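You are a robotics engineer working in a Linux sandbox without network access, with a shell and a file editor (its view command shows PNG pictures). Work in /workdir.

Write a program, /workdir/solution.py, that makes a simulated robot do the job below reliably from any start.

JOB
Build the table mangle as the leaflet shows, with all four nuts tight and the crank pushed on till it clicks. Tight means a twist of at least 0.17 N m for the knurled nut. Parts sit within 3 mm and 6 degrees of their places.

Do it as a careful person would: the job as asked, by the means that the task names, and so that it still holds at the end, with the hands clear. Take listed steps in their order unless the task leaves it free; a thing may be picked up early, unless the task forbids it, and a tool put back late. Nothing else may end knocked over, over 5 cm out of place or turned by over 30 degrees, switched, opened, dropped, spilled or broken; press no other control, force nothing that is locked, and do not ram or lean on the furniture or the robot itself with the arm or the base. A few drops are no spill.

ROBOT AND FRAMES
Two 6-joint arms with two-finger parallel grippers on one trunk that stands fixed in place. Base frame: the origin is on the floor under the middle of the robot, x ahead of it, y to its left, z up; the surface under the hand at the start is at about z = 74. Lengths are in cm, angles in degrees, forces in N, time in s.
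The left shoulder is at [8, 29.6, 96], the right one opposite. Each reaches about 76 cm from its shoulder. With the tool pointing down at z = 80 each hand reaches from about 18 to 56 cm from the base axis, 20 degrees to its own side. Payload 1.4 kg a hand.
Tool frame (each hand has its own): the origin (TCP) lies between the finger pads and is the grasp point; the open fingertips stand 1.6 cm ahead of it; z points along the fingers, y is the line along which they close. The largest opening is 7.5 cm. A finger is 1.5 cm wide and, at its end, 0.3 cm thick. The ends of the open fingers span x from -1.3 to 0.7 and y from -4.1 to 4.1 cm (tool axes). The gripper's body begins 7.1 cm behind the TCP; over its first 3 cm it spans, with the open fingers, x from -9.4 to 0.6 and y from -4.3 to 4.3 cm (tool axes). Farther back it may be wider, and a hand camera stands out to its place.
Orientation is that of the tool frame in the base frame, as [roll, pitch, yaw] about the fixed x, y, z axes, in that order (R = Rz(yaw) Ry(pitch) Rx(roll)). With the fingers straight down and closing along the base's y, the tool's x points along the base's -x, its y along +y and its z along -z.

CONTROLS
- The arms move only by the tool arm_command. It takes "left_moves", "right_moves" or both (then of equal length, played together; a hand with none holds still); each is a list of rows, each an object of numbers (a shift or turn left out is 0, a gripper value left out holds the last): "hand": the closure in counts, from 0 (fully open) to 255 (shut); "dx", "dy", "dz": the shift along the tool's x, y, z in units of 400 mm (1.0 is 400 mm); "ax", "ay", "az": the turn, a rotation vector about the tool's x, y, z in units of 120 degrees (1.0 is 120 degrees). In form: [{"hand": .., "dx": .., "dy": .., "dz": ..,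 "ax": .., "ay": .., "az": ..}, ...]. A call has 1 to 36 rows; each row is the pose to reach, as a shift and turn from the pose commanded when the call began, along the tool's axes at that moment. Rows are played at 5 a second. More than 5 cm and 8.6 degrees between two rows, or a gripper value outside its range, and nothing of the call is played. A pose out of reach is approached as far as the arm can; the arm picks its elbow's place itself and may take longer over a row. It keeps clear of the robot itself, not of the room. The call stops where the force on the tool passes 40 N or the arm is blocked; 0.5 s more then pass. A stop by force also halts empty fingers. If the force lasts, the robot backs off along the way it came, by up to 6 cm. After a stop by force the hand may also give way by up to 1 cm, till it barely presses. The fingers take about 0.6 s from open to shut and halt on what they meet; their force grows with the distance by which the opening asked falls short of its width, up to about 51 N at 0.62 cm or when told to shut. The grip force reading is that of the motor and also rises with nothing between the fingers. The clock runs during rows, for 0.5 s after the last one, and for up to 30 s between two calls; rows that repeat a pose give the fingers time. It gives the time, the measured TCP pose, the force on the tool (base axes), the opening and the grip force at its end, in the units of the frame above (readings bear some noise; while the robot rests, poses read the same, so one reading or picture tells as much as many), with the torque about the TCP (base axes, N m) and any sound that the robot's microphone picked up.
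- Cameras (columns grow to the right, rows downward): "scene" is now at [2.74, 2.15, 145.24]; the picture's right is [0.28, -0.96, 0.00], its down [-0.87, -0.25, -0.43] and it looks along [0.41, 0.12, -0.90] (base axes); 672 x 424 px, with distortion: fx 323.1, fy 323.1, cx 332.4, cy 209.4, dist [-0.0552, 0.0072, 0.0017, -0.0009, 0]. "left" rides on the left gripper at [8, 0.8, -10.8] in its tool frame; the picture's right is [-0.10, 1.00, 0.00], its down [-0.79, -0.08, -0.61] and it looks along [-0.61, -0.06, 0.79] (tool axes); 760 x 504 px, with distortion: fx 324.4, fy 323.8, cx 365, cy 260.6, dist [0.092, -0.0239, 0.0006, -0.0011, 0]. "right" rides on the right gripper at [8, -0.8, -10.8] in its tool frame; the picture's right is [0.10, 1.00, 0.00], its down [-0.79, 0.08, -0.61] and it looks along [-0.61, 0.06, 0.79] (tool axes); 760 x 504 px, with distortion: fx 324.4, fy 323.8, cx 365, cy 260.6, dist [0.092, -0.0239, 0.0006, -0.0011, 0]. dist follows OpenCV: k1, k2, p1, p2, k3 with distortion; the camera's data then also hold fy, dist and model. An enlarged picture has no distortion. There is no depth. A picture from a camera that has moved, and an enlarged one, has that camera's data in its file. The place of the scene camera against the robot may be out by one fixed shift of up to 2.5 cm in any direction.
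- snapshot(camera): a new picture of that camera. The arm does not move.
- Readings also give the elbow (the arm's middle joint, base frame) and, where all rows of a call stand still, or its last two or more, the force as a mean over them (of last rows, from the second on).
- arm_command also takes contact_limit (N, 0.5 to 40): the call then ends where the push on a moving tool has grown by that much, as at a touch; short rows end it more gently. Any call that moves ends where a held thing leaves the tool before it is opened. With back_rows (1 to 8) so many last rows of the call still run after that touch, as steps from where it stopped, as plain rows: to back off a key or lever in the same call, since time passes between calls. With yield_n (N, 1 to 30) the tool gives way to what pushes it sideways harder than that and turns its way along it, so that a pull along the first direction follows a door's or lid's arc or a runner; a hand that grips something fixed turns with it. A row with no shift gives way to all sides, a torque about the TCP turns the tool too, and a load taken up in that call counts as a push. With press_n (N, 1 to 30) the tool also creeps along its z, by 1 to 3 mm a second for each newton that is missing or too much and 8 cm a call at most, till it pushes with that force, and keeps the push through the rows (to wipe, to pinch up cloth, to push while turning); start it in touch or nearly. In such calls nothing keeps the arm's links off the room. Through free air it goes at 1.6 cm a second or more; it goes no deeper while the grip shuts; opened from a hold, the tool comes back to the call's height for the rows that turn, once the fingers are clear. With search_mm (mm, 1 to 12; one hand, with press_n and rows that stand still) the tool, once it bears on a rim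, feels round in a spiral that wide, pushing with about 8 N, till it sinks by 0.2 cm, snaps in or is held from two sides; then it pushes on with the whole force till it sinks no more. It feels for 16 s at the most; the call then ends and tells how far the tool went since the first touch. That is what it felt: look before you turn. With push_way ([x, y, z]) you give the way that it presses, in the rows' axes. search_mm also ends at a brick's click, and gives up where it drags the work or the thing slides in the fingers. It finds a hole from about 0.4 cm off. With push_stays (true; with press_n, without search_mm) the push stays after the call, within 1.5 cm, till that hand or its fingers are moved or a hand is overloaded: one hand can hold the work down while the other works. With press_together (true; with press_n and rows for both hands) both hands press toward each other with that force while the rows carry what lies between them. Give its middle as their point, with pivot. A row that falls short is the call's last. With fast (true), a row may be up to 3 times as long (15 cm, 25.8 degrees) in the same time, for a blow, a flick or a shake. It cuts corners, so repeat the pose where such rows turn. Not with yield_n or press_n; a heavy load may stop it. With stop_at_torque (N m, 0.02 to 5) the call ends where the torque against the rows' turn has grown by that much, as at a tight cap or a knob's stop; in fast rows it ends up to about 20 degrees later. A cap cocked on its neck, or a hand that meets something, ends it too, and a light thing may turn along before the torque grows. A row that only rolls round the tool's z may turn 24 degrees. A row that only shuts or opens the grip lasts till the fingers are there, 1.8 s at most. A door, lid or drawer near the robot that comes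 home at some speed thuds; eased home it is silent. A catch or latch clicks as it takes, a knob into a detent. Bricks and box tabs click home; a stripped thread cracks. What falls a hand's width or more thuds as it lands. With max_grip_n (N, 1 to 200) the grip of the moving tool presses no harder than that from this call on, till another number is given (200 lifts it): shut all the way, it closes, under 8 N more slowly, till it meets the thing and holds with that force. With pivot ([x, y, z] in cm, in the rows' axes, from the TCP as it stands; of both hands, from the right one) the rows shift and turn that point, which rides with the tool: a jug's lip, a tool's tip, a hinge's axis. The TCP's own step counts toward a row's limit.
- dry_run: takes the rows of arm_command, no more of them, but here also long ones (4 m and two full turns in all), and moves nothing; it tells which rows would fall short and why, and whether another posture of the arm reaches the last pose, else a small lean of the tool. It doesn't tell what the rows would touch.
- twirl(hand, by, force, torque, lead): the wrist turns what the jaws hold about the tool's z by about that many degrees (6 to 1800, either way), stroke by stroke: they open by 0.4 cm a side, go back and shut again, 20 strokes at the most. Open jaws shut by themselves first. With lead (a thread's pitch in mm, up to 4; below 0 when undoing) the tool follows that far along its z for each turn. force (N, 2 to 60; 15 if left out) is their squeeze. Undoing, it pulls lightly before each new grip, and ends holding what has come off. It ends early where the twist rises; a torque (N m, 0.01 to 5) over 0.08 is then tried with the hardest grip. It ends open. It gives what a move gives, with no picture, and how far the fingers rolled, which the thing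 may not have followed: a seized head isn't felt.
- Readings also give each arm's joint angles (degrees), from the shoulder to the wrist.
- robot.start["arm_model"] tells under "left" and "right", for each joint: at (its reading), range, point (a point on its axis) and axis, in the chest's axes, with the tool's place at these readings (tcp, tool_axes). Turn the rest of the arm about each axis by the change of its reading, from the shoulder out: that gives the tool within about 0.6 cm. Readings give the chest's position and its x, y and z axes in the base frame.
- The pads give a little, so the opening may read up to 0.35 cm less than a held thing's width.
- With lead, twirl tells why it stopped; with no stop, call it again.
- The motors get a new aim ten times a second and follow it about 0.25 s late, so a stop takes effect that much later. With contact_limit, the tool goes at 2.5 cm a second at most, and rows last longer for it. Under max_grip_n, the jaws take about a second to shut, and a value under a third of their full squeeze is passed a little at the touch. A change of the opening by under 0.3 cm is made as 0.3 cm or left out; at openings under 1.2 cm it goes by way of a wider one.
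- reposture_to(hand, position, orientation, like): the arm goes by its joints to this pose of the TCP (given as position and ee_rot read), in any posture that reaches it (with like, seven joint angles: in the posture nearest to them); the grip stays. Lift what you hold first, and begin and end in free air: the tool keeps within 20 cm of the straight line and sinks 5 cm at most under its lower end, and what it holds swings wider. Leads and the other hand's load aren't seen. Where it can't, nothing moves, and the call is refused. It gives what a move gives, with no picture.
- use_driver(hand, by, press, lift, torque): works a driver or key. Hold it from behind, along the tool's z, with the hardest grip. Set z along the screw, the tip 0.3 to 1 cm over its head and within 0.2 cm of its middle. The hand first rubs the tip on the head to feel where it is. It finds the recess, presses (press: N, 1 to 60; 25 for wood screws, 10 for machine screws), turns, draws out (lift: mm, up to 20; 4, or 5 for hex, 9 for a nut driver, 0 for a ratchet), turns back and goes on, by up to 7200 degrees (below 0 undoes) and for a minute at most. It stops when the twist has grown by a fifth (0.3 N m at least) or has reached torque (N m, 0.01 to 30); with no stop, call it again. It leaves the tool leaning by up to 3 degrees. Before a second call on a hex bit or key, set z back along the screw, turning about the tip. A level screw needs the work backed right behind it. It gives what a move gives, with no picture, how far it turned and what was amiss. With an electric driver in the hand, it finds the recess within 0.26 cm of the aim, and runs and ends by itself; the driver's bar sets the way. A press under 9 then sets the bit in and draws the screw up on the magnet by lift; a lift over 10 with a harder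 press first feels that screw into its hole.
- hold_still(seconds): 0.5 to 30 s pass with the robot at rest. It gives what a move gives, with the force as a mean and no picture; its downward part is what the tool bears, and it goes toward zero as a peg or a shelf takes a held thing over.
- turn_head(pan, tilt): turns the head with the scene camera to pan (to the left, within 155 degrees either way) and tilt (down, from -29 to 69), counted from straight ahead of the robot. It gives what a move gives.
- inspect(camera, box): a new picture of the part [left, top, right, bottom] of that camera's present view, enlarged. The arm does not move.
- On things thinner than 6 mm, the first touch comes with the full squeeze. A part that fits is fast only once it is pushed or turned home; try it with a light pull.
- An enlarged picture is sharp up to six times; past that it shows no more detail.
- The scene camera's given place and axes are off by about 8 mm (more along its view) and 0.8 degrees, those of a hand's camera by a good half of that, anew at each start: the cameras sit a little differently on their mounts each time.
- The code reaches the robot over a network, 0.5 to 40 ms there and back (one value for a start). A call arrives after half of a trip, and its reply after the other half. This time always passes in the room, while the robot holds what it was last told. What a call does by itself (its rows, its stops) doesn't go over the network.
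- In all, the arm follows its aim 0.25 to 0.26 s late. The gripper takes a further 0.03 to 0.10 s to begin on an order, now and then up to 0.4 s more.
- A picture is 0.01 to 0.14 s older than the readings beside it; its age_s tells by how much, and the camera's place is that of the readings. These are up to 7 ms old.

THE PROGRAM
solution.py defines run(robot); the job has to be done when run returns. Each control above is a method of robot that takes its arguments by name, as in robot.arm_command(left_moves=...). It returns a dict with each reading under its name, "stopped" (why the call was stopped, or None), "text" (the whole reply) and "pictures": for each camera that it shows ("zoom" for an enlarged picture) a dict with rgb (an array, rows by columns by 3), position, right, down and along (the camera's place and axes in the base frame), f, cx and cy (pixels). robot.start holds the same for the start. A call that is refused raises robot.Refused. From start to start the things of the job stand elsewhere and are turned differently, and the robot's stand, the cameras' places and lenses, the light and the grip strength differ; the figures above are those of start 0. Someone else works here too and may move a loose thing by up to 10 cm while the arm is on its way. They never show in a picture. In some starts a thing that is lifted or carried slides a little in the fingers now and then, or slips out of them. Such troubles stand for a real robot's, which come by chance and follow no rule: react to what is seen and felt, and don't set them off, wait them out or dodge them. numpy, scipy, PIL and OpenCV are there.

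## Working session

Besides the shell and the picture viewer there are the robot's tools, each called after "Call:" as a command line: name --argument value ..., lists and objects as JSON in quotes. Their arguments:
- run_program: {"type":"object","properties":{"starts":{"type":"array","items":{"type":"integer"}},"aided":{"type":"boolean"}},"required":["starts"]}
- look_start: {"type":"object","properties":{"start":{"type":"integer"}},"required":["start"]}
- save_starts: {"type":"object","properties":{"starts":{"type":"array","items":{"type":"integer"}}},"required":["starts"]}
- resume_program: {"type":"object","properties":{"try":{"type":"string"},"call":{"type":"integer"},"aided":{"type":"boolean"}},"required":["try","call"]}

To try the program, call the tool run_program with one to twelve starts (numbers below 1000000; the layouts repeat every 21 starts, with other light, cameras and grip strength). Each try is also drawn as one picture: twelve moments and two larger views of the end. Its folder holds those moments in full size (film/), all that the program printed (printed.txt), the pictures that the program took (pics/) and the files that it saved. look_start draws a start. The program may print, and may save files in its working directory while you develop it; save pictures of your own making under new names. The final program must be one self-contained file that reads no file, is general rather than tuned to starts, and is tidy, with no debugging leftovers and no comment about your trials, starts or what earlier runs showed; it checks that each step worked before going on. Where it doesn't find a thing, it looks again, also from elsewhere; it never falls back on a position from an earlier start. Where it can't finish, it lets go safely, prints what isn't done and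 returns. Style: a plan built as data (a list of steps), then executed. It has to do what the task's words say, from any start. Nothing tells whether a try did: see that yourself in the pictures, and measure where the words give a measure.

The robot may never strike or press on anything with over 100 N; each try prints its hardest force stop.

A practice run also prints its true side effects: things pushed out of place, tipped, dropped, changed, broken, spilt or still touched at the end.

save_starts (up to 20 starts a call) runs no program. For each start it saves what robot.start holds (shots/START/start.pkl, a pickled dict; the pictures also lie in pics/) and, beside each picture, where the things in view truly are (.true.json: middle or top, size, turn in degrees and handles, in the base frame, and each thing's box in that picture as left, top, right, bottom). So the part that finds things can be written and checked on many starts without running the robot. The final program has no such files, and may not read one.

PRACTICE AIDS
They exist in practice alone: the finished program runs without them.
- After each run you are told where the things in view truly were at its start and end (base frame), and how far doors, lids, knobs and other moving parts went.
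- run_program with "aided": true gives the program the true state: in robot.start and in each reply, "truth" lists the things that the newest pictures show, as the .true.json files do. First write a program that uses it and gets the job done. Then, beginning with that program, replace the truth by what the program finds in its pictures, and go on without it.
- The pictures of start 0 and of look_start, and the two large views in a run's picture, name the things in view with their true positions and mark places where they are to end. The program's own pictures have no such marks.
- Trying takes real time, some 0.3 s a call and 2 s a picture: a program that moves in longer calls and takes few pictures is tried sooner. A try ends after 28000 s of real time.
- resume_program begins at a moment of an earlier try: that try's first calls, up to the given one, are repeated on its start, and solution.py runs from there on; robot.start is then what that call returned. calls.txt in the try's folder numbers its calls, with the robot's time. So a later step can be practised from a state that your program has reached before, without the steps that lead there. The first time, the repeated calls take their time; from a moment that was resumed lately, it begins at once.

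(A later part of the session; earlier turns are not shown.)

```bash
cd /workdir/dev; cat parts.py job.py
```

```text
from kin import *
from functools import lru_cache

# ---------------------------------------------------------------- the parts

TABLE = 74.
CHEEK, STUD, BOARD_PEG = 12.5, 2.9, 7.
BASE_TOP, SLOT_FLOOR, BRACKET_TOP, POST_TOP, SPACER_TOP, STUD_TOP = 1.4, 5.6, 8.39, 16.25, 19.31, 21.4
HALF_TURN = [np.eye(4), turn_z(180)]


def frame_shape():
    solids = [prism(rounded(14.95, 7.43, 2), 2, 0.4, BASE_TOP, 'base')]
    for sx in (1, -1):
        x = sx * CHEEK
        solids.append(prism([(-6.16, BASE_TOP), (6.16, BASE_TOP), (4, SLOT_FLOOR), (-4, SLOT_FLOOR)], 0, x - 0.97, x + 0.97))
        for sy in (1, -1):
            post = [(0.9, SLOT_FLOOR), (4, SLOT_FLOOR), (4, 15.84), (3.7, POST_TOP), (1.12, POST_TOP), (0.9, 15.86)]
            bracket = [(4, 3.67), (9.38, 7.78), (9.38, BRACKET_TOP), (4, BRACKET_TOP)]
            solids.append(prism(np.array(post) * (sy, 1), 0, x - 0.97, x + 0.97))
            solids.append(prism(np.array(bracket) * (sy, 1), 0, x - 0.78, x + 0.78))
            solids += rod(2, (x, sy * STUD), 0.65, POST_TOP, SPACER_TOP, 'spacer')
            solids += rod(2, (x, sy * STUD), 0.29, SPACER_TOP, STUD_TOP, 'stud', (0, 0.1))
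            solids += rod(2, (x, sy * BOARD_PEG), 0.37, BRACKET_TOP, 9.89, 'peg', (0, 0.14))
    return Shape(solids, spacing=0.2)


def bearing_solids(back, face):
    """Block with two flanges and a round seat in one face."""
    r, depth = 0.83, 0.37
    ys = np.linspace(-1, 1, 7) * math.sqrt(r * r - (r - depth) ** 2)
    zs = np.r_[face, face - np.sign(face - back) * (np.sqrt(r * r - ys ** 2) - r + depth), face]
    solids = []
    for x0, x1, half in ((-1.07, 1.07, 0.79), (1.07, 1.47, 1.33), (-1.47, -1.07, 1.33)):
        y = np.r_[-half, ys, half]
        solids += [prism([(y[i], back), (y[i + 1], back), (y[i + 1], zs[i + 1]), (y[i], zs[i])], 0, x0, x1)
                   for i in range(8)]
    return solids


def roller_shape(long_end):
    solids = rod(0, (0, 0), 2.5, -10.8, 10.8, 'body', (0.2, 0.2)) + rod(0, (0, 0), 0.8, -10.8, -14.4, 'shaft', (0, 0.12))
    if long_end:
        solids += rod(0, (0, 0), 0.8, 10.8, 15.1, 'shaft') + rod(0, (0, 0), 0.6, 15.1, 17.2, 'shaft', (0, 0.12))
    else:
        solids += rod(0, (0, 0), 0.8, 10.8, 14.4, 'shaft', (0, 0.12))
    return Shape(solids, [ring(circle(1.7), 0, s * 10.8) for s in (1, -1)], spacing=0.2)


def rail_shape():
    x = np.linspace(-11.4, 11.4, 17)
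    arch = np.r_[np.c_[x, 3.8 - 2.93 * (x / 11.4) ** 2], [(11.4, 0), (-11.4, 0)]]
    solids = [box(s * 11.4, s * 13.8, -4.1, 4.1, 0, 0.76, 'plate') for s in (1, -1)] + [prism(arch, 1, -0.72, 0.72)]
    holes = [ring(circle(0.36, (a * CHEEK, b * STUD)), 2, 0.76) for a in (1, -1) for b in (1, -1)]
    return Shape(solids, holes, spacing=0.15)


def pan_shape():
    wall = Solid(section(rounded(9.8, 2.55, 0.75), 2, 0), section(rounded(10, 2.75, 0.75), 2, 2))
    return Shape([wall], [ring(rounded(9.8, 2.55, 0.55), 2, 2)], spacing=0.15, doubt=0.2)


def nut_shape():
    solids = rod(2, (0, 0), 0.71, 0, 0.55) + rod(2, (0, 0), 1.17, 0.55, 1.6, bevel=(0.05, 0.1))
    return Shape(solids, [ring(circle(0.33), 2, z) for z in (0, 1.6)], spacing=0.06)


def board_shape():
    holes = [ring(circle(0.44, (s * CHEEK, 0)), 2, 1.2) for s in (1, -1)]
    return Shape([box(-13.8, 13.8, -2.4, 2.4, 0, 1.2)], holes, spacing=0.15)


def crank_shape():
    arm = [(0.79, -1), (0.79, -6.08), (0, -6.63), (-0.79, -6.08), (-0.79, -1)]
    handle = [(2.9, 0.75), (3.4, 1.12), (5., 1.05), (7.7, 1.27), (8.85, 1.27), (9.45, 0.75)]
    solids = rod(0, (0, 0), 1.28, 0, 2.92, bevel=(0.06, 0.06)) + [prism(arm, 0, 2.25, 2.89)]
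    solids += [cone(0, (0, -5.7), r0, r1, x0, x1, 'handle') for (x0, r0), (x1, r1) in zip(handle, handle[1:])]
    return Shape(solids, [ring(circle(0.74), 0, 0), ring(circle(1.28), 0, 2.12)], spacing=0.1)


def pinches(centres, closing, width, leans, depths=(0.65,), cost=0.):
    """Grips as (tool pose in the part's frame, width, cost). closing turns the tool about the centre."""
    return [(shift(*centre) @ closing @ tool(0, lean) @ shift(0.05, 0, -depth), width, cost + 0.3 * i + 0.4 * j)
            for i, centre in enumerate(centres) for lean in leans for j, depth in enumerate(depths)]


@lru_cache(None)
def finger_skin(opening):
    return skin([s for s in fingers(opening) if s.tag == 'finger'], 0.6)


def set_down(shape, T):
    """A pose shifted so that the shape stands on the level plane with its middle over the origin."""
    return shift(*-apply(T, shape.centre)[:2], -apply(T, shape.corners)[:, 2].min()) @ T


class Kind:
    """A sort of thing: its shape and paint, the turns that leave it unchanged, its grips and how it can lie."""

    def __init__(self, name, count, shape, paint, turns, grips=(), ups=((0, 0, 1),), spare=1.6, force=200):
        self.name, self.count, self.shape, self.paint, self.turns = name, count, shape, paint, np.array(turns)
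        grips = [g for g in grips if shape.distance(apply(g[0], finger_skin(g[1] + 0.4))).min() > 0]
        self.grips, self.widths, self.costs = (np.array([g[k] for g in grips]) for k in range(3))
        self.spare, self.force, self.small = spare, force, shape.radius < 4
        self.skin = skin(shape.solids, 0.9)
        self.rests = [set_down(shape, pose(Rotation.align_vectors([(0, 0, 1)], [up])[0].as_matrix())) for up in unit(ups)]
        self.stands = [T for T in self.rests if np.abs(T[2, :3]).max() > 0.99]

    def nearest(self, T, other):
        """Of the poses that look the same as T, the one that is turned least from another."""
        T = min(T @ self.turns, key=lambda U: gap(U, other)[1])
        axis = np.abs(unit(rvec(self.turns[1]))) if len(self.turns) > 2 else np.zeros(3)
        return T @ pose(rot(axis * rvec(inv(T) @ other)))

    def yaws(self, rest, step):
        """Headings that all give a different look in one way of lying."""
        same = sum(abs((rest @ T @ inv(rest))[2, 2] - 1) < 1e-6 for T in self.turns)
        return np.linspace(0, 360 / same, math.ceil(360 / same / step), endpoint=False) if same < 8 else [0.]


ANY_LEAN, SOME_LEAN = range(-165, 181, 15), range(-30, 46, 5)
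ABOUT_X, ABOUT_Z = [turn_x(a) for a in range(0, 360, 15)], [turn_z(a) for a in range(0, 360, 15)]
ALONG = [(x, 0) for x in (0, 2, -2, 4, -4)]
STRAIGHT, ACROSS = np.eye(4), turn_z(90)
BLOCK_UPS = [(0, 0, 1), (0, 1, 0), (1, 0, 0)]
WOOD_HEIGHT = 2.2
TURNED_OVER = shift(z=WOOD_HEIGHT) @ turn_x(180)

FRAME = Kind('frame', 1, frame_shape(), 'red', HALF_TURN,
             [(T @ grip, width, cost) for T in HALF_TURN for s in (1, -1) for grip, width, cost in
              pinches([(s * CHEEK, -BOARD_PEG, 7.1)], ACROSS, 1.6, (35, 45, 55), (0.3,)) +
              pinches([(s * CHEEK, BOARD_PEG, 7.1)], ACROSS, 1.6, (-30, -45), (0.3,)) +
              pinches([(s * CHEEK, -2.6, 12)], ACROSS, 2., (50, 60, 70), (0.2,), 1.) +
              pinches([(s * CHEEK, 2.6, 12)], ACROSS, 2., (-30, -45), (0.2,), 1.) +
              pinches([(-CHEEK, s * 2.45, 12.2)], STRAIGHT, 3.1, (50, 62), (-0.4,), 1.5) +
              pinches([(-CHEEK, s * 2.45, 14.)], STRAIGHT, 3.1, (40,), (0.,), 2.) +
              pinches([(CHEEK, s * 2.45, 12)], STRAIGHT, 3.1, (-35, -45), (0.,), 1.5)], spare=1.1)
PAN = Kind('drip pan', 1, pan_shape(), 'white', HALF_TURN,
           [g for lean in SOME_LEAN for g in pinches([(x + lean / 5.7, 0, 1.2) for x in (-0.2, 0.7, 0.05, 0.45, -0.5, 1.)], STRAIGHT, 5.4, [lean])],
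           spare=1.8, force=20)
WOOD = Kind('wooden bearing', 2, Shape(bearing_solids(0, WOOD_HEIGHT), spacing=0.07), 'brown', HALF_TURN,
            pinches([(0, 0, 1.3), (0, 0, 1.65), (0, 0, 0.9)], ACROSS, 3., ANY_LEAN, (0.65, 1.)) +
            pinches([(1.1, 0, 1.1)], STRAIGHT, 2.8, ANY_LEAN, (0.65, 1.), 1.), BLOCK_UPS)
BRASS = Kind('brass bearing', 2, Shape(bearing_solids(3.03, 0.05) + rod(2, (0, 0), 0.46, 3.03, 4.23, bevel=(0, 0.12)), spacing=0.07),
             'brass', HALF_TURN, pinches([(0, 0, 2.), (0, 0, 2.4), (0, 0, 1.5)], ACROSS, 3., ANY_LEAN, (0.65, 1.)) +
             pinches([(1.1, 0, 1.6)], STRAIGHT, 2.8, ANY_LEAN, (0.65, 1.), 1.), BLOCK_UPS)
DRIVE_ROLLER = Kind('drive roller', 1, roller_shape(True), 'black', ABOUT_X,
                    [g for flip in HALF_TURN for g in pinches([(x, 0, 0) for x in (0.3, 1.8, -1.2)], flip, 5., SOME_LEAN, (0.,))])
TOP_ROLLER = Kind('top roller', 1, roller_shape(False), 'cream', ABOUT_X + [turn_z(180) @ T for T in ABOUT_X],
                  pinches([(x, 0, 0) for x in (0, 1.5, -1.5)], STRAIGHT, 5., SOME_LEAN, (0.,)))
SPRING = Kind('spring', 2, Shape(rod(2, (0, 0), 0.88, 0, 2.6, bevel=(0.07, 0.07)), [ring(circle(0.61), 2, z) for z in (0, 2.6)],
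                                 spacing=0.06, doubt=0.25),
              'steel', ABOUT_Z + [shift(z=2.6) @ turn_x(180) @ T for T in ABOUT_Z],
              [g for lean in (*range(-90, 91, 15), 23, 50) for g in
               pinches([(0, 0, 1.7), (0, 0, 1.3)], STRAIGHT, 1.8, [lean], (0.5, 0.9), min(3, ((lean - 38) / 12) ** 2))],
              [(0, 0, 1), (1, 0, 0)])
RAIL = Kind('top rail', 1, rail_shape(), 'red', HALF_TURN,
            pinches([(x, y, 2.7) for x, y in ALONG], STRAIGHT, 1.45, SOME_LEAN))
NUT = Kind('knurled nut', 4, nut_shape(), 'brass', ABOUT_Z, pinches([(0, 0, 1.1)], STRAIGHT, 2.35, (*ANY_LEAN, 8, 22, 48.5), (0.6, 0.85)),
           [(0, 0, 1), (0.47, 0, 0.88), (1, 0, 0), (0, 0, -1)])
BOARD = Kind('feed board', 2, board_shape(), 'pine', HALF_TURN,
             pinches([(x, y, 0.75) for x, y in ALONG], STRAIGHT, 4.8, SOME_LEAN, (0.95, 1.25)))
CRANK = Kind('crank', 1, crank_shape(), 'black', [np.eye(4)],
             [g for a in (90, -90) for flip, cost in zip(HALF_TURN, (4., 0.)) for g in
              pinches([(x, 0, -5.7) for x in (6.2, 5, 8)], turn_x(a) @ flip, 2.3, SOME_LEAN, (0.6,), cost)], [(0, 1, 0), (0, -1, 0)])
PARTS = [FRAME, RAIL, DRIVE_ROLLER, TOP_ROLLER, BOARD, PAN, CRANK, BRASS, NUT, WOOD, SPRING]

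PEG_BOARD = Kind('peg board', 1, Shape([box(-13, 13, -4.9, 4.9, 0, 0.9)]), 'oak', HALF_TURN)
CRADLE = Kind('cradle', 1, Shape([box(-6.4, 6.4, -7.7, 7.7, 0, 0.9), box(-5.8, 5.8, -7, 7, 0.9, 1.2, drawn=False)]),
              'brown', HALF_TURN)
LEAFLET = Kind('leaflet', 1, Shape([prism([(0, 0), (15, 26.1), (15.1, 26.1), (20, 0)], 1, -21, 21)], spacing=0.5),
               'cream', [np.eye(4)])
FIXTURES = [LEAFLET, PEG_BOARD, CRADLE]


class Thing:
    """A thing in the room. A fitted part has a place in the frame's coordinates and moves with it."""

    def __init__(self, kind, T, score=0.):
        self.kind, self.shape, self.T, self.score, self.place = kind, kind.shape, T, score, None

    @property
    def centre(self):
        return apply(self.T, self.shape.centre)
from move import *
from contextlib import suppress

# ---------------------------------------------------------------- the plan

class Step:
    """Something to do with a part: its place in the frame, the way that it comes from, and how far out along it it enters.

    A part is let go at one of its release lengths, with the fingers opened by spare, in any of its free turns.
    It goes in straight, unless it has a path of shifts and tilts."""

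    def __init__(self, action, kind, place, entry, way=UP, releases=(0.,), spare=1., path=(), turns=(np.eye(4),),
                 leeway=(0.6, 0.5, 5.)):
        self.action, self.kind, self.place, self.entry, self.way = action, kind, place, entry, np.array(way, float)
        self.releases, self.spare, self.path, self.turns, self.leeway = releases, spare, path, turns, leeway

    def home(self, place):
        """The part's right place, in the turn that is nearest to some pose."""
        if len(self.turns) > 1:
            return self.place @ turn_x(heading(place[1:3, 1]))
        return self.kind.nearest(self.place, place)

    def misfit(self, place):
        """How far a pose stands out along the way in, lies beside it, and is tilted."""
        home = self.home(place)
        shifts = apply(place, self.kind.shape.corners) - apply(home, self.kind.shape.corners)
        return (shifts @ self.way).max(), np.linalg.norm(np.cross(shifts.mean(0), self.way)), gap(place, home)[1]


ENDS = (CHEEK, -CHEEK)
STUDS = [(x, y) for x in ENDS for y in (STUD, -STUD)]
DRIVE_AXIS, TOP_AXIS, NUT_SEAT, THREAD = 8.2, 13.15, 20.12, 0.6
CRANK_PLACE, HUB_END = shift(15.1, 0, DRIVE_AXIS), (2.92, 0, 0)
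# The pan goes between its ribs with one corner first, then with one side, then whole.
PAN_CORNER = shift(10, -2.75, BASE_TOP)
ROCKING = [PAN_CORNER @ shift(x, y, z) @ turn_y(pitch) @ turn_x(roll) @ inv(PAN_CORNER) for x, y, z, pitch, roll in
           [(-0.45, 0.4, 0.85, 4, 8), (-0.45, 0.4, -0.2, 4, 8), (0.35, 0.4, -0.2, 2.5, 8), (0.5, 0.4, -0.1, 0, 8),
            (0.3, -0.7, -0.1, 0, 8), (0.3, -0.7, -0.15, 0, 0), (0.1, 0, -0.3, 0, 0)]]
PLAN = [Step('set_up', FRAME, np.eye(4), 0.),
        Step('fit', PAN, shift(z=BASE_TOP), 0.5, path=ROCKING),
        *[Step('fit', WOOD, shift(x, 0, SLOT_FLOOR), 10.65, releases=(7., 7.7, 8.4, 9.1)) for x in ENDS],
        Step('fit', DRIVE_ROLLER, shift(z=DRIVE_AXIS), 8.85),
        Step('fit', TOP_ROLLER, shift(z=TOP_AXIS), 3.9),
        *[Step('fit', BRASS, shift(x, 0, 13.5), 2.75, releases=(0.8, 1.4)) for x in ENDS],
        *[Step('fit', SPRING, shift(x, 0, 16.5), 1.2, spare=0.8, leeway=(0.7, 0.6, 10.)) for x in ENDS],
        Step('fit', RAIL, shift(z=SPACER_TOP), 2.1),
        *[step for x, y in STUDS for step in (Step('fit', NUT, shift(x, y, NUT_SEAT + THREAD), 0.7, releases=(0.1,), leeway=(0.55, 0.3, 8.)),
                                              Step('tighten', NUT, shift(x, y, NUT_SEAT), THREAD, spare=1.1))],
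        *[Step('fit', BOARD, shift(0, y, BRACKET_TOP), 1.5, releases=(0., 0.7), spare=0.7) for y in (BOARD_PEG, -BOARD_PEG)],
        Step('fit', CRANK, CRANK_PLACE, 2.1, way=(1, 0, 0), releases=(0.5,), turns=ABOUT_X, leeway=(1.7, 0.5, 8.)),
        Step('click', CRANK, CRANK_PLACE, 2.1, way=(1, 0, 0), turns=ABOUT_X)]
PRESSED = (WOOD, BRASS, DRIVE_ROLLER, TOP_ROLLER, RAIL, BOARD)
HOVER, BRINK, PECK, POKE_RUN_UP = 1.2, 0.35, 0.14, 4.
PECKS = [[(0, 0)], [(0, 0), (-1, 0), (1, 0)], [(0, -1), (0, 1), (-2, 0), (2, 0)], [(-1, -1), (1, 1), (-1, 1), (1, -1)],
         [(-3, 0), (3, 0), (0, -2), (0, 2)]]
PITCH, LEAST_STROKE, LONGEST_STROKE = 0.1, 60., 112.5
RUNNING_GRIP, SEATING_TWIST, TIGHT_TWIST, LEAST_TWIST = 25., 0.18, 0.36, 0.28


# ---------------------------------------------------------------- fitting the parts

class Fitter(Mover):
    """Fits parts into the frame."""

    def gauge(self, arm, first):
        """Measures the frame and the held part in the same pictures."""
        thing = arm.held
        thing.T = arm.T @ arm.in_hand
        views = [self.pictured(arm, thing, 2.5)] + ([arm.look()] if thing.kind.small else [])
        if not any(self.see_held(arm, views, slide) for slide in (0.12, 0.5, 1.2)[first:]):
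            raise Trouble(f'the {thing.kind.name} is not to be made out in the fingers')
        side = self.side_view(thing)
        if self.see_frame(views, 0.4 if first else 0.12, side, arm) < 0.25:
< truncated lines 258-337 >
...m.reach(self.on_way(arm, step, aim, step.entry + BRINK), 0.3)
                if self.lower(arm, step, aim, release):
                    with suppress(Trouble):
                        self.gauge(arm, False)
                    trace('in?', untwist(inv(self.frame.T @ place) @ arm.T @ arm.in_hand) * UNITS)  #DEV
                    if self.is_in(arm, step, place, release):
                        return
                arm.reach(self.on_way(arm, step, aim, step.entry + HOVER), 0.6)
        raise Trouble(f'the {step.kind.name} does not go in')

    def see_fitted(self, arm, thing, step):
        """Measures where a part has come to sit. Returns the score of the fit and the pose in the frame's coordinates."""
        views = [arm.look()] + ([self.pictured(arm, thing, 2.)] if thing.kind.small else [])
        side = self.side_view(thing)
        if self.see_frame(views, 0.3, side, arm, thing) < 0.25:
            raise Astray('the frame is not where it was')
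        starts = [self.frame.T @ shift(*step.way * length) @ step.home(thing.place) @ turn
                  for length in np.arange(-THREAD * (thing.kind is NUT), step.entry + 0.5, 0.3) for turn in step.turns]
        hold = stiffness(0.2, (2. if len(step.turns) == 1 else 10., 2., 2.))
        score, T, _ = best_fit(views + side, thing.shape, starts, hold, 0.1 if len(step.turns) == 1 else 0.3, self.cover(thing), 4, 0.04)
        trace('fitted', thing.kind.name, score, untwist(inv(self.frame.T @ step.home(inv(self.frame.T) @ T)) @ T) * UNITS, view=views[-1], items=[(thing.shape, T)])  #DEV
        return score, inv(self.frame.T) @ T

    def assign(self, thing, place):
        thing.place, thing.T = place, self.frame.T @ place

    def look_at(self, thing):
        """Brings a hand's camera to where it has a good view of a fitted part. Returns the arm."""
        return self.visit(apply(thing.T, thing.kind.skin[::1 + len(thing.kind.skin) // 20]), 16, 26) or self.left

    def verify(self, arm, thing, step):
        """Checks that a part sits in its place, and presses it down if it has stuck on its way there.

        Otherwise the part counts as loose again, and Trouble is raised."""
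        for attempt in range(3):
            arm = arm if arm and not attempt else self.look_at(thing)
            score, place = self.see_fitted(arm, thing, step)
            trace('verify', score, step.misfit(place))  #DEV
            if score > 0.4 and np.less(step.misfit(place), step.leeway).all():
                self.assign(thing, place if thing.kind is CRANK else step.home(place))
                return
            if attempt == 1 and score > 0.4 and thing.kind in PRESSED:
                self.assign(thing, place)
                top = np.r_[apply(place, thing.shape.centre)[:2], apply(place, thing.shape.corners)[:, 2].max()]
                with suppress(NoGrip):
                    self.poke(top, -step.way, (4, 8))
        thing.place, thing.T = None, self.frame.T @ place
        if score < 0.4:
            self.lose(thing, arm)
        raise Trouble(f'the {thing.kind.name} does not sit in its place')

    def poke_for(self, spot, way, n=12000):
        """The cost, the arm and the tool's pose that suit best to press on a spot with the shut fingertips.

        The spot, the way of the push and the pose are given in the frame's coordinates."""
        F, relief, options = self.frame.T, self.relief(), []
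        pointing = unit(way + 0.7 * self.rng.normal(size=(n, 3)))
        poses = fingertip_poses(np.array(spot), pointing[pointing @ way > 0.35], self.rng)
        for arm in self.arms:
            T = poses[arm.joints(F @ poses)[1] > 6][:500]
            q, room = arm.joints(np.array([F @ shift(*-way * length) @ T for length in np.linspace(0.8, POKE_RUN_UP, 3)]))
            ok = (room.min(0) > 4) & arm.free(q, relief, 0, 0.3, shy=False).all(0)
            give = np.abs(arm.strain(F @ T[ok], F[:3, :3] @ way * 25)).max(-1, initial=0)
            cost = give / 5 + 0.2 * np.maximum(0, 6 + give - room[:, ok].min(0)) + 2 * (1 - T[ok, :3, 2] @ way)
            options += [(c, arm, U) for c, U in zip(cost, T[ok])]
        return min(options, key=lambda o: o[0], default=(np.inf, None, None))

    def poke(self, spot, way, forces):
        """Presses on a spot of the assembly harder and harder, till something clicks. Returns the arm."""
        cost, arm, T = self.poke_for(spot, way)
        if arm is None:
            raise NoGrip('no hand gets to where it has to press')
        trace('poke', arm.side, cost, T[:3, 2], T[:3, 0])  #DEV
        self.go(arm, self.frame.T @ shift(*-way * POKE_RUN_UP) @ T, 0.)
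        self.see_frame([arm.look()], 0.5)
        direction, clicks = self.frame.T[:3, :3] @ way, arm.clicks
        arm.reach(self.frame.T @ shift(*-way) @ T)
        arm.feel(self.frame.T @ T)
        for force in forces:
            length = np.clip((arm.T - self.frame.T @ T)[:3, 3] @ direction, -0.5, 2.)
            stopped = arm.push(shift(*direction * (length + 0.1)) @ self.frame.T @ T, force * direction)
            trace('poked', force, (inv(self.frame.T) @ arm.T - T)[:3, 3], gap(self.frame.T @ T, arm.T)[1], np.array(arm['wrist_force']) @ self.frame.T[:3, :3], arm.clicks)  #DEV
            if stopped or arm.clicks > clicks:
                break
        arm.push(arm.T, 0 * UP)
        arm.move(self.frame.T @ shift(*-way * POKE_RUN_UP) @ T, 1.)
        arm.settle()
        return arm

    def set_up(self, step):
        """Puts the frame within reach, and lets its x point to the end at which the crank is better fitted."""
        self.place_frame()
        roller, crank = (next(s for s in PLAN if s.kind is kind) for kind in (DRIVE_ROLLER, CRANK))
        rollers, poses, costs = self.find(DRIVE_ROLLER), self.frame.T @ HALF_TURN, []
        for T in poses:
            self.set_frame(T)
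            relief = self.relief(*self.of_kind(*PARTS[1:]))
            cost = [self.poke_for(apply(CRANK_PLACE, HUB_END), -crank.way)[0], 20., 20.]
            with suppress(NoGrip):
                cost[1] = self.legs_for(rollers, list(self.stations(roller, relief)))[3]
            with suppress(NoGrip):
                cost[2] = cheapest(list(self.stations(crank, relief)))[0].costs.min()
            swing = apply(T @ CRANK_PLACE @ np.array(ABOUT_X), CRANK.skin)
            costs.append(np.minimum(cost, 20).sum() + 20 * (not relief.clear(swing, 0.5, 0).all()))
            trace('crank end', level(T), np.array(cost), costs[-1])  #DEV
        self.set_frame(poses[np.argmin(costs)])

    def click(self, step):
        """Presses the crank home."""
        crank = self.fitted_before(step)
        clicks = sum(arm.clicks for arm in self.arms)
        arm = self.poke(apply(crank.place, HUB_END), -step.way, (8, 14, 20, 26, 31))
        self.see_fitted(self.look_at(crank), crank, step)
        if sum(arm.clicks for arm in self.arms) == clicks:
            raise Trouble('the crank does not click')

    def stations(self, step, relief):
        """The poses at which the part of a step may be let go, each with its release length."""
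        stations, F = {}, self.frame.T
        for k, release in enumerate(step.releases):
            motions = [shift(*step.way * length) for length in np.linspace(0, step.entry + HOVER - release, 4)]
            motions += [raised(motion, 0.8) for motion in step.path]
            if step.action == 'tighten':
                motions += [shift(z=length) @ step.place @ turn_z(-angle) @ inv(step.place)
                            for length in (0, step.entry) for angle in np.linspace(0, LEAST_STROKE, 3)]
            for turn in step.turns:
                T = F @ shift(*step.way * release) @ step.place @ turn
                stations[Station(step.kind, T, self.arms, relief, F @ motions @ inv(F), step.spare, False, k)] = release
        return stations

    def find(self, kind):
        """The loose things of some kind; what is missing is looked for first."""
        self.take_stock([kind])
        loose = [t for t in self.of_kind(kind) if t.place is None]
        if not loose:
            self.seen[:] = False
            raise Trouble(f'no {kind.name} is to be seen')
        return [t for t in loose if self.in_frame(t)] or loose

    def fit(self, step):
        """Fetches a part, puts it in its place, lets go and checks how it sits."""
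        arm, thing = None, self.fitted(step)
        if thing is None:
            things = self.find(step.kind)
            stations = self.stations(step, self.relief(*things))
            arm, station, T = self.fetch(things, list(stations))
            thing, place = arm.held, shift(*-step.way * stations[station]) @ inv(self.frame.T) @ T
            self.insert(arm, step, place, stations[station])
            arm.open(arm.width + step.spare)
            arm.held = None
            self.assign(thing, place)
            arm.withdraw(raised(arm.aim, 3))
        self.verify(arm, thing, step)

    def fitted(self, step):
        """The part that has been put in the place of a step, or None."""
        placed = [t for t in self.of_kind(step.kind) if t.place is not None]
        return next((t for t in placed if np.linalg.norm((t.place - step.place)[:2, 3]) < 2.5), None)

    def fitted_before(self, step):
        """The part that the step before has fitted; that step is done again if the part has come loose."""
        if self.fitted(step) is None:
            self.fit(PLAN[PLAN.index(step) - 1])
        return self.fitted(step)

    def stroke_angles(self, arm, step, place, relief):
        """The angles about its stud through which a nut can be turned in one stroke."""
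        angles = np.arange(-LONGEST_STROKE, LONGEST_STROKE + 1, 7.5)
        q, room = arm.joints(np.array([[self.on_way(arm, step, place @ turn_z(-a), length) for a in angles] for length in (0, step.entry)]))
        ok = ((room > 4) & arm.free(q, relief, arm.width + step.spare, shy=False)).all(0)
        ok |= (angles >= 0) & (angles <= LEAST_STROKE)
        stretch = np.cumsum(~ok)
        angles = angles[ok & (stretch == stretch[len(angles) // 2])]
        return angles[np.abs(angles - np.median(angles) - 1) <= LONGEST_STROKE / 2 + 3.7]

    def see_nut(self, arm, nut, step, length, careful=False):
        """Measures how far a nut on its stud stands over its seat."""
        views = [self.pictured(arm, nut, 3.5)]
        side = self.side_view(nut) if careful else []
        self.see_frame(views + [arm.look()] if careful else views, 0.3 if careful else 0.1, side, arm)
        views += side
        starts = [self.frame.T @ shift(z=length + dz) @ step.place for dz in np.arange(-0.6, 0.61, 0.2)]
        score, T, _ = best_fit(views, nut.shape, starts, stiffness((0.005, 0.005, 0.3), 0.2), 0.07, self.cover(nut), 3, 0.035)
        length = (inv(self.frame.T @ step.place) @ T)[2, 3]
        trace('nut', score, length, view=views[0], items=[(nut.shape, T)])  #DEV
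        if score < 0.4:
            arm.withdraw(raised(arm.aim, 3))
            self.verify(None, nut, PLAN[PLAN.index(step) - 1])
            raise Trouble('the nut is not to be made out on its stud')
        self.assign(nut, shift(z=max(length, 0)) @ step.place)
        return length

    def try_twist(self, arm, poses):
        """Turns a nut by small steps with the hardest grip till it resists as a tight one. Returns the greatest twist."""
        arm.close(200)
        twists = []
        for T in between(poses[0], poses[4], 1., 2.5):
            arm.move([T] * 2)
            twists.append(arm['torque'][2])
            if twists[-1] > TIGHT_TWIST or len(twists) > 3 and max(twists) < SEATING_TWIST:
                break
        trace('twists', np.array(twists))  #DEV
        return np.mean(sorted(twists)[-2:])

    def tighten(self, step):
        """Runs a nut down its stud stroke by stroke, and turns it tight."""
        nut = self.fitted_before(step)
        relief = self.relief(nut)
        station, k, turn, g = cheapest(list(self.stations(step, relief)))
        arm, place = self.arms[k], step.place @ NUT.turns[turn]
        arm.in_hand, arm.width = inv(NUT.grips[g]), NUT.widths[g]
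        angles, opening = self.stroke_angles(arm, step, place, relief), arm.width + step.spare
        self.go(arm, self.on_way(arm, step, place, step.entry + HOVER + 0.6), opening)
        length = self.see_nut(arm, nut, step, (nut.place - step.place)[2, 3], True)
        arm.reach(self.on_way(arm, step, place, length))
        arm.sweep_through([self.on_way(arm, step, place @ turn_z(-a), length) for a in angles[angles <= 0][::-1]])
        seated, advance = False, PITCH * np.ptp(angles) / 360
        for count in range(int(2 * THREAD / advance)):
            if count % 5 == 0 or seated:
                length = self.see_nut(arm, nut, step, length)
            poses = [self.on_way(arm, step, place @ turn_z(-a), max(0, length) - 0.04) for a in angles]
            if gap(arm.aim, poses[0])[0] > 0.08:
                arm.move(poses[0])
            if (seated or length < -0.12) and self.try_twist(arm, poses) > LEAST_TWIST and length < 0.22:
                arm.move(arm.T)
                arm.open(opening)
                arm.withdraw(raised(arm.aim, 3))
                return
            now = int(np.argmin([gap(T, arm.aim)[1] for T in poses]))
            seated = arm.sweep_through(poses[now:], 255, max_grip_n=RUNNING_GRIP, stop_at_torque=SEATING_TWIST)
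            trace('stroke', length, untwist(inv(poses[-1]) @ arm.T) * UNITS, np.array(arm['wrist_force']), arm['torque'][2], arm['width'])  #DEV
            now = int(np.argmin([gap(T, arm.aim)[1] for T in poses]))
            arm.sweep_through(poses[now::-1], closure_for(opening))
            length -= advance
        raise Trouble('the nut does not come tight')

    def recover(self, trouble):
        """Gets the hands clear and empty after a trouble."""
        for arm in self.arms:
            if arm.held:
                with suppress(Trouble):
                    self.check_grip(arm)
            arm.back_off(self.relief())
            if arm.held:
                self.put_down(arm)
        if isinstance(trouble, Astray):
            self.refind_frame()

    def persist(self, action, *arguments, tries=10):
        """Does something, and begins it again after each trouble."""
        last = None
        for _ in range(tries):
            try:
                if last:
                    self.recover(last)
                return action(*arguments)
            except Trouble as trouble:
                trace('TROUBLE', trouble)  #DEV
                last = trouble
        raise last

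    def prepare(self):
        """Maps the table, and learns the errors of the arms and their cameras."""
        self.persist(self.map_table, tries=3)
        for arm, count in zip(self.arms, (9, 7)):
            arm.find_mount()
            self.persist(self.calibrate, arm, count, tries=3)
            self.persist(self.park, arm)
        self.persist(self.survey)
        self.persist(self.sweep, PARTS)
```

```bash
cd /workdir/dev; sed -n 62,160p job.py
```

```text
class Fitter(Mover):
    """Fits parts into the frame."""

    def gauge(self, arm, first):
        """Measures the frame and the held part in the same pictures."""
        thing = arm.held
        thing.T = arm.T @ arm.in_hand
        views = [self.pictured(arm, thing, 2.5)] + ([arm.look()] if thing.kind.small else [])
        if not any(self.see_held(arm, views, slide) for slide in (0.12, 0.5, 1.2)[first:]):
            raise Trouble(f'the {thing.kind.name} is not to be made out in the fingers')
        side = self.side_view(thing)
        if self.see_frame(views, 0.4 if first else 0.12, side, arm) < 0.25:
            raise Astray('the frame is not where it was')
        if first and side and not thing.kind.small:
            self.see_held(arm, views + side, 0.4)
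            self.see_frame(views, 0.12, side, arm)

    def on_way(self, arm, step, place, length):
        """The pose of the tool with its part some length out from its place."""
        return self.frame.T @ shift(*step.way * length) @ place @ inv(arm.in_hand)

    def length_out(self, arm, step, place):
        return step.way @ (inv(self.frame.T) @ arm.T @ arm.in_hand - place)[:3, 3]

    def approach(self, arm, step, place):
        """Carries the held part to where its way in begins, far enough out for the errors of the map."""
        lengths = step.entry + HOVER + np.arange(0, 6.1, 0.75)
        q, room = arm.joints(np.array([self.on_way(arm, step, place, length) for length in lengths]))
        clear = arm.free(q, self.relief(), arm.opening, 1.2, apply(arm.in_hand, step.kind.skin), shy=False)
        self.go(arm, self.on_way(arm, step, place, lengths[np.argmax(clear | (np.r_[room[1:], 0] < 4))]))

    def align(self, arm, step, place, release):
        """Brings the held part to the brink of its way in, till the pictures ask for no more change."""
        length, first = max(step.entry + HOVER, self.length_out(arm, step, place)), None
        for _ in range(6):
            before = self.on_way(arm, step, place, length)
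            if first:
                self.set_frame(first[0])
                arm.in_hand = first[1]
            self.gauge(arm, not first)
            distance, angle = gap(before @ arm.in_hand, self.on_way(arm, step, place, length) @ arm.in_hand)
            change = distance + math.radians(angle) * step.kind.shape.radius
            trace('align', step.kind.name, length, change, untwist(inv(self.frame.T @ place) @ arm.held.T) * UNITS, 'sag', arm.sag * UNITS)  #DEV
            if not first:
                self.check_room(arm, step, place, release)
            elif change < 0.15:
                break
            if change > 0.6:
                arm.reach(self.on_way(arm, step, place, length), 0.5)
            if not first and length < step.entry + HOVER + 1.6:
                first = self.frame.T, arm.in_hand
            length = step.entry + (BRINK if first else HOVER)
            arm.reach(self.on_way(arm, step, place, length), 0.3 if first else 0.8)

    def lower(self, arm, step, place, release):
        """Takes the held part along its way to where it is let go. Returns whether it got there."""
        if step.path:
            arm.move([self.frame.T @ motion @ place @ inv(twist(arm.sag) @ arm.in_hand) for motion in step.path], 0.25)
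            trace('rocked', untwist(inv(self.frame.T @ place) @ arm.T @ arm.in_hand) * UNITS, np.array(arm['wrist_force']))  #DEV
            return self.length_out(arm, step, place) < 0.3
        length, end = step.entry + BRINK, release - 0.12
        while length > end:
            length = max(end, length - (0.9 if length > step.entry - 1 or length < 2 else 2.))
            arm.feel(self.on_way(arm, step, place, length), 0.2 if length > step.entry - 1 else 0.4, 22.)
            trace('lower', length, untwist(inv(self.frame.T @ place) @ arm.T @ arm.in_hand) * UNITS, np.array(arm['wrist_force']))  #DEV
            if self.length_out(arm, step, place) > length + 0.25 and not self.is_in(arm, step, place, release):
                return False
        return True

    def is_in(self, arm, step, place, release):
        """Whether the held part is at the end of its way, as far as the arm's readings tell."""
        return self.length_out(arm, step, place) < release + min(0.5, (step.entry - release) / 2)

    def check_room(self, arm, step, place, release):
        """Raises Trouble if the hand would meet the frame on the way in, as the part lies in the fingers."""
        motions = [shift(*step.way * length) for length in np.arange(release, step.entry + 1, 0.7)] + list(step.path)
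        room = min(FRAME.shape.distance(apply(motion @ place @ inv(arm.in_hand), hand(arm.opening)[2])).min() for motion in motions)
        trace('room', room)  #DEV
        if room < 0:
            raise Trouble(f'the {step.kind.name} lies badly in the fingers')

    def insert(self, arm, step, place, release):
        """Puts the held part in; where it catches, draws it back and tries a little to one side."""
        self.approach(arm, step, place)
        for pecks in PECKS:
            self.check_grip(arm)
            self.align(arm, step, place, release)
            sideways = unit(np.cross(step.way, (arm.held.centre - (arm.T @ arm.mount)[:3, 3]) @ self.frame.T[:3, :3]))
            for a, b in pecks:
                aim = shift(*PECK * (a * np.cross(sideways, step.way) + b * sideways)) @ place
                if a or b:
                    arm.reach(self.on_way(arm, step, aim, step.entry + BRINK), 0.3)
                if self.lower(arm, step, aim, release):
                    with suppress(Trouble):
                        self.gauge(arm, False)
                    trace('in?', untwist(inv(self.frame.T @ place) @ arm.T @ arm.in_hand) * UNITS)  #DEV
                    if self.is_in(arm, step, place, release):
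                        return
                arm.reach(self.on_way(arm, step, aim, step.entry + HOVER), 0.6)
```

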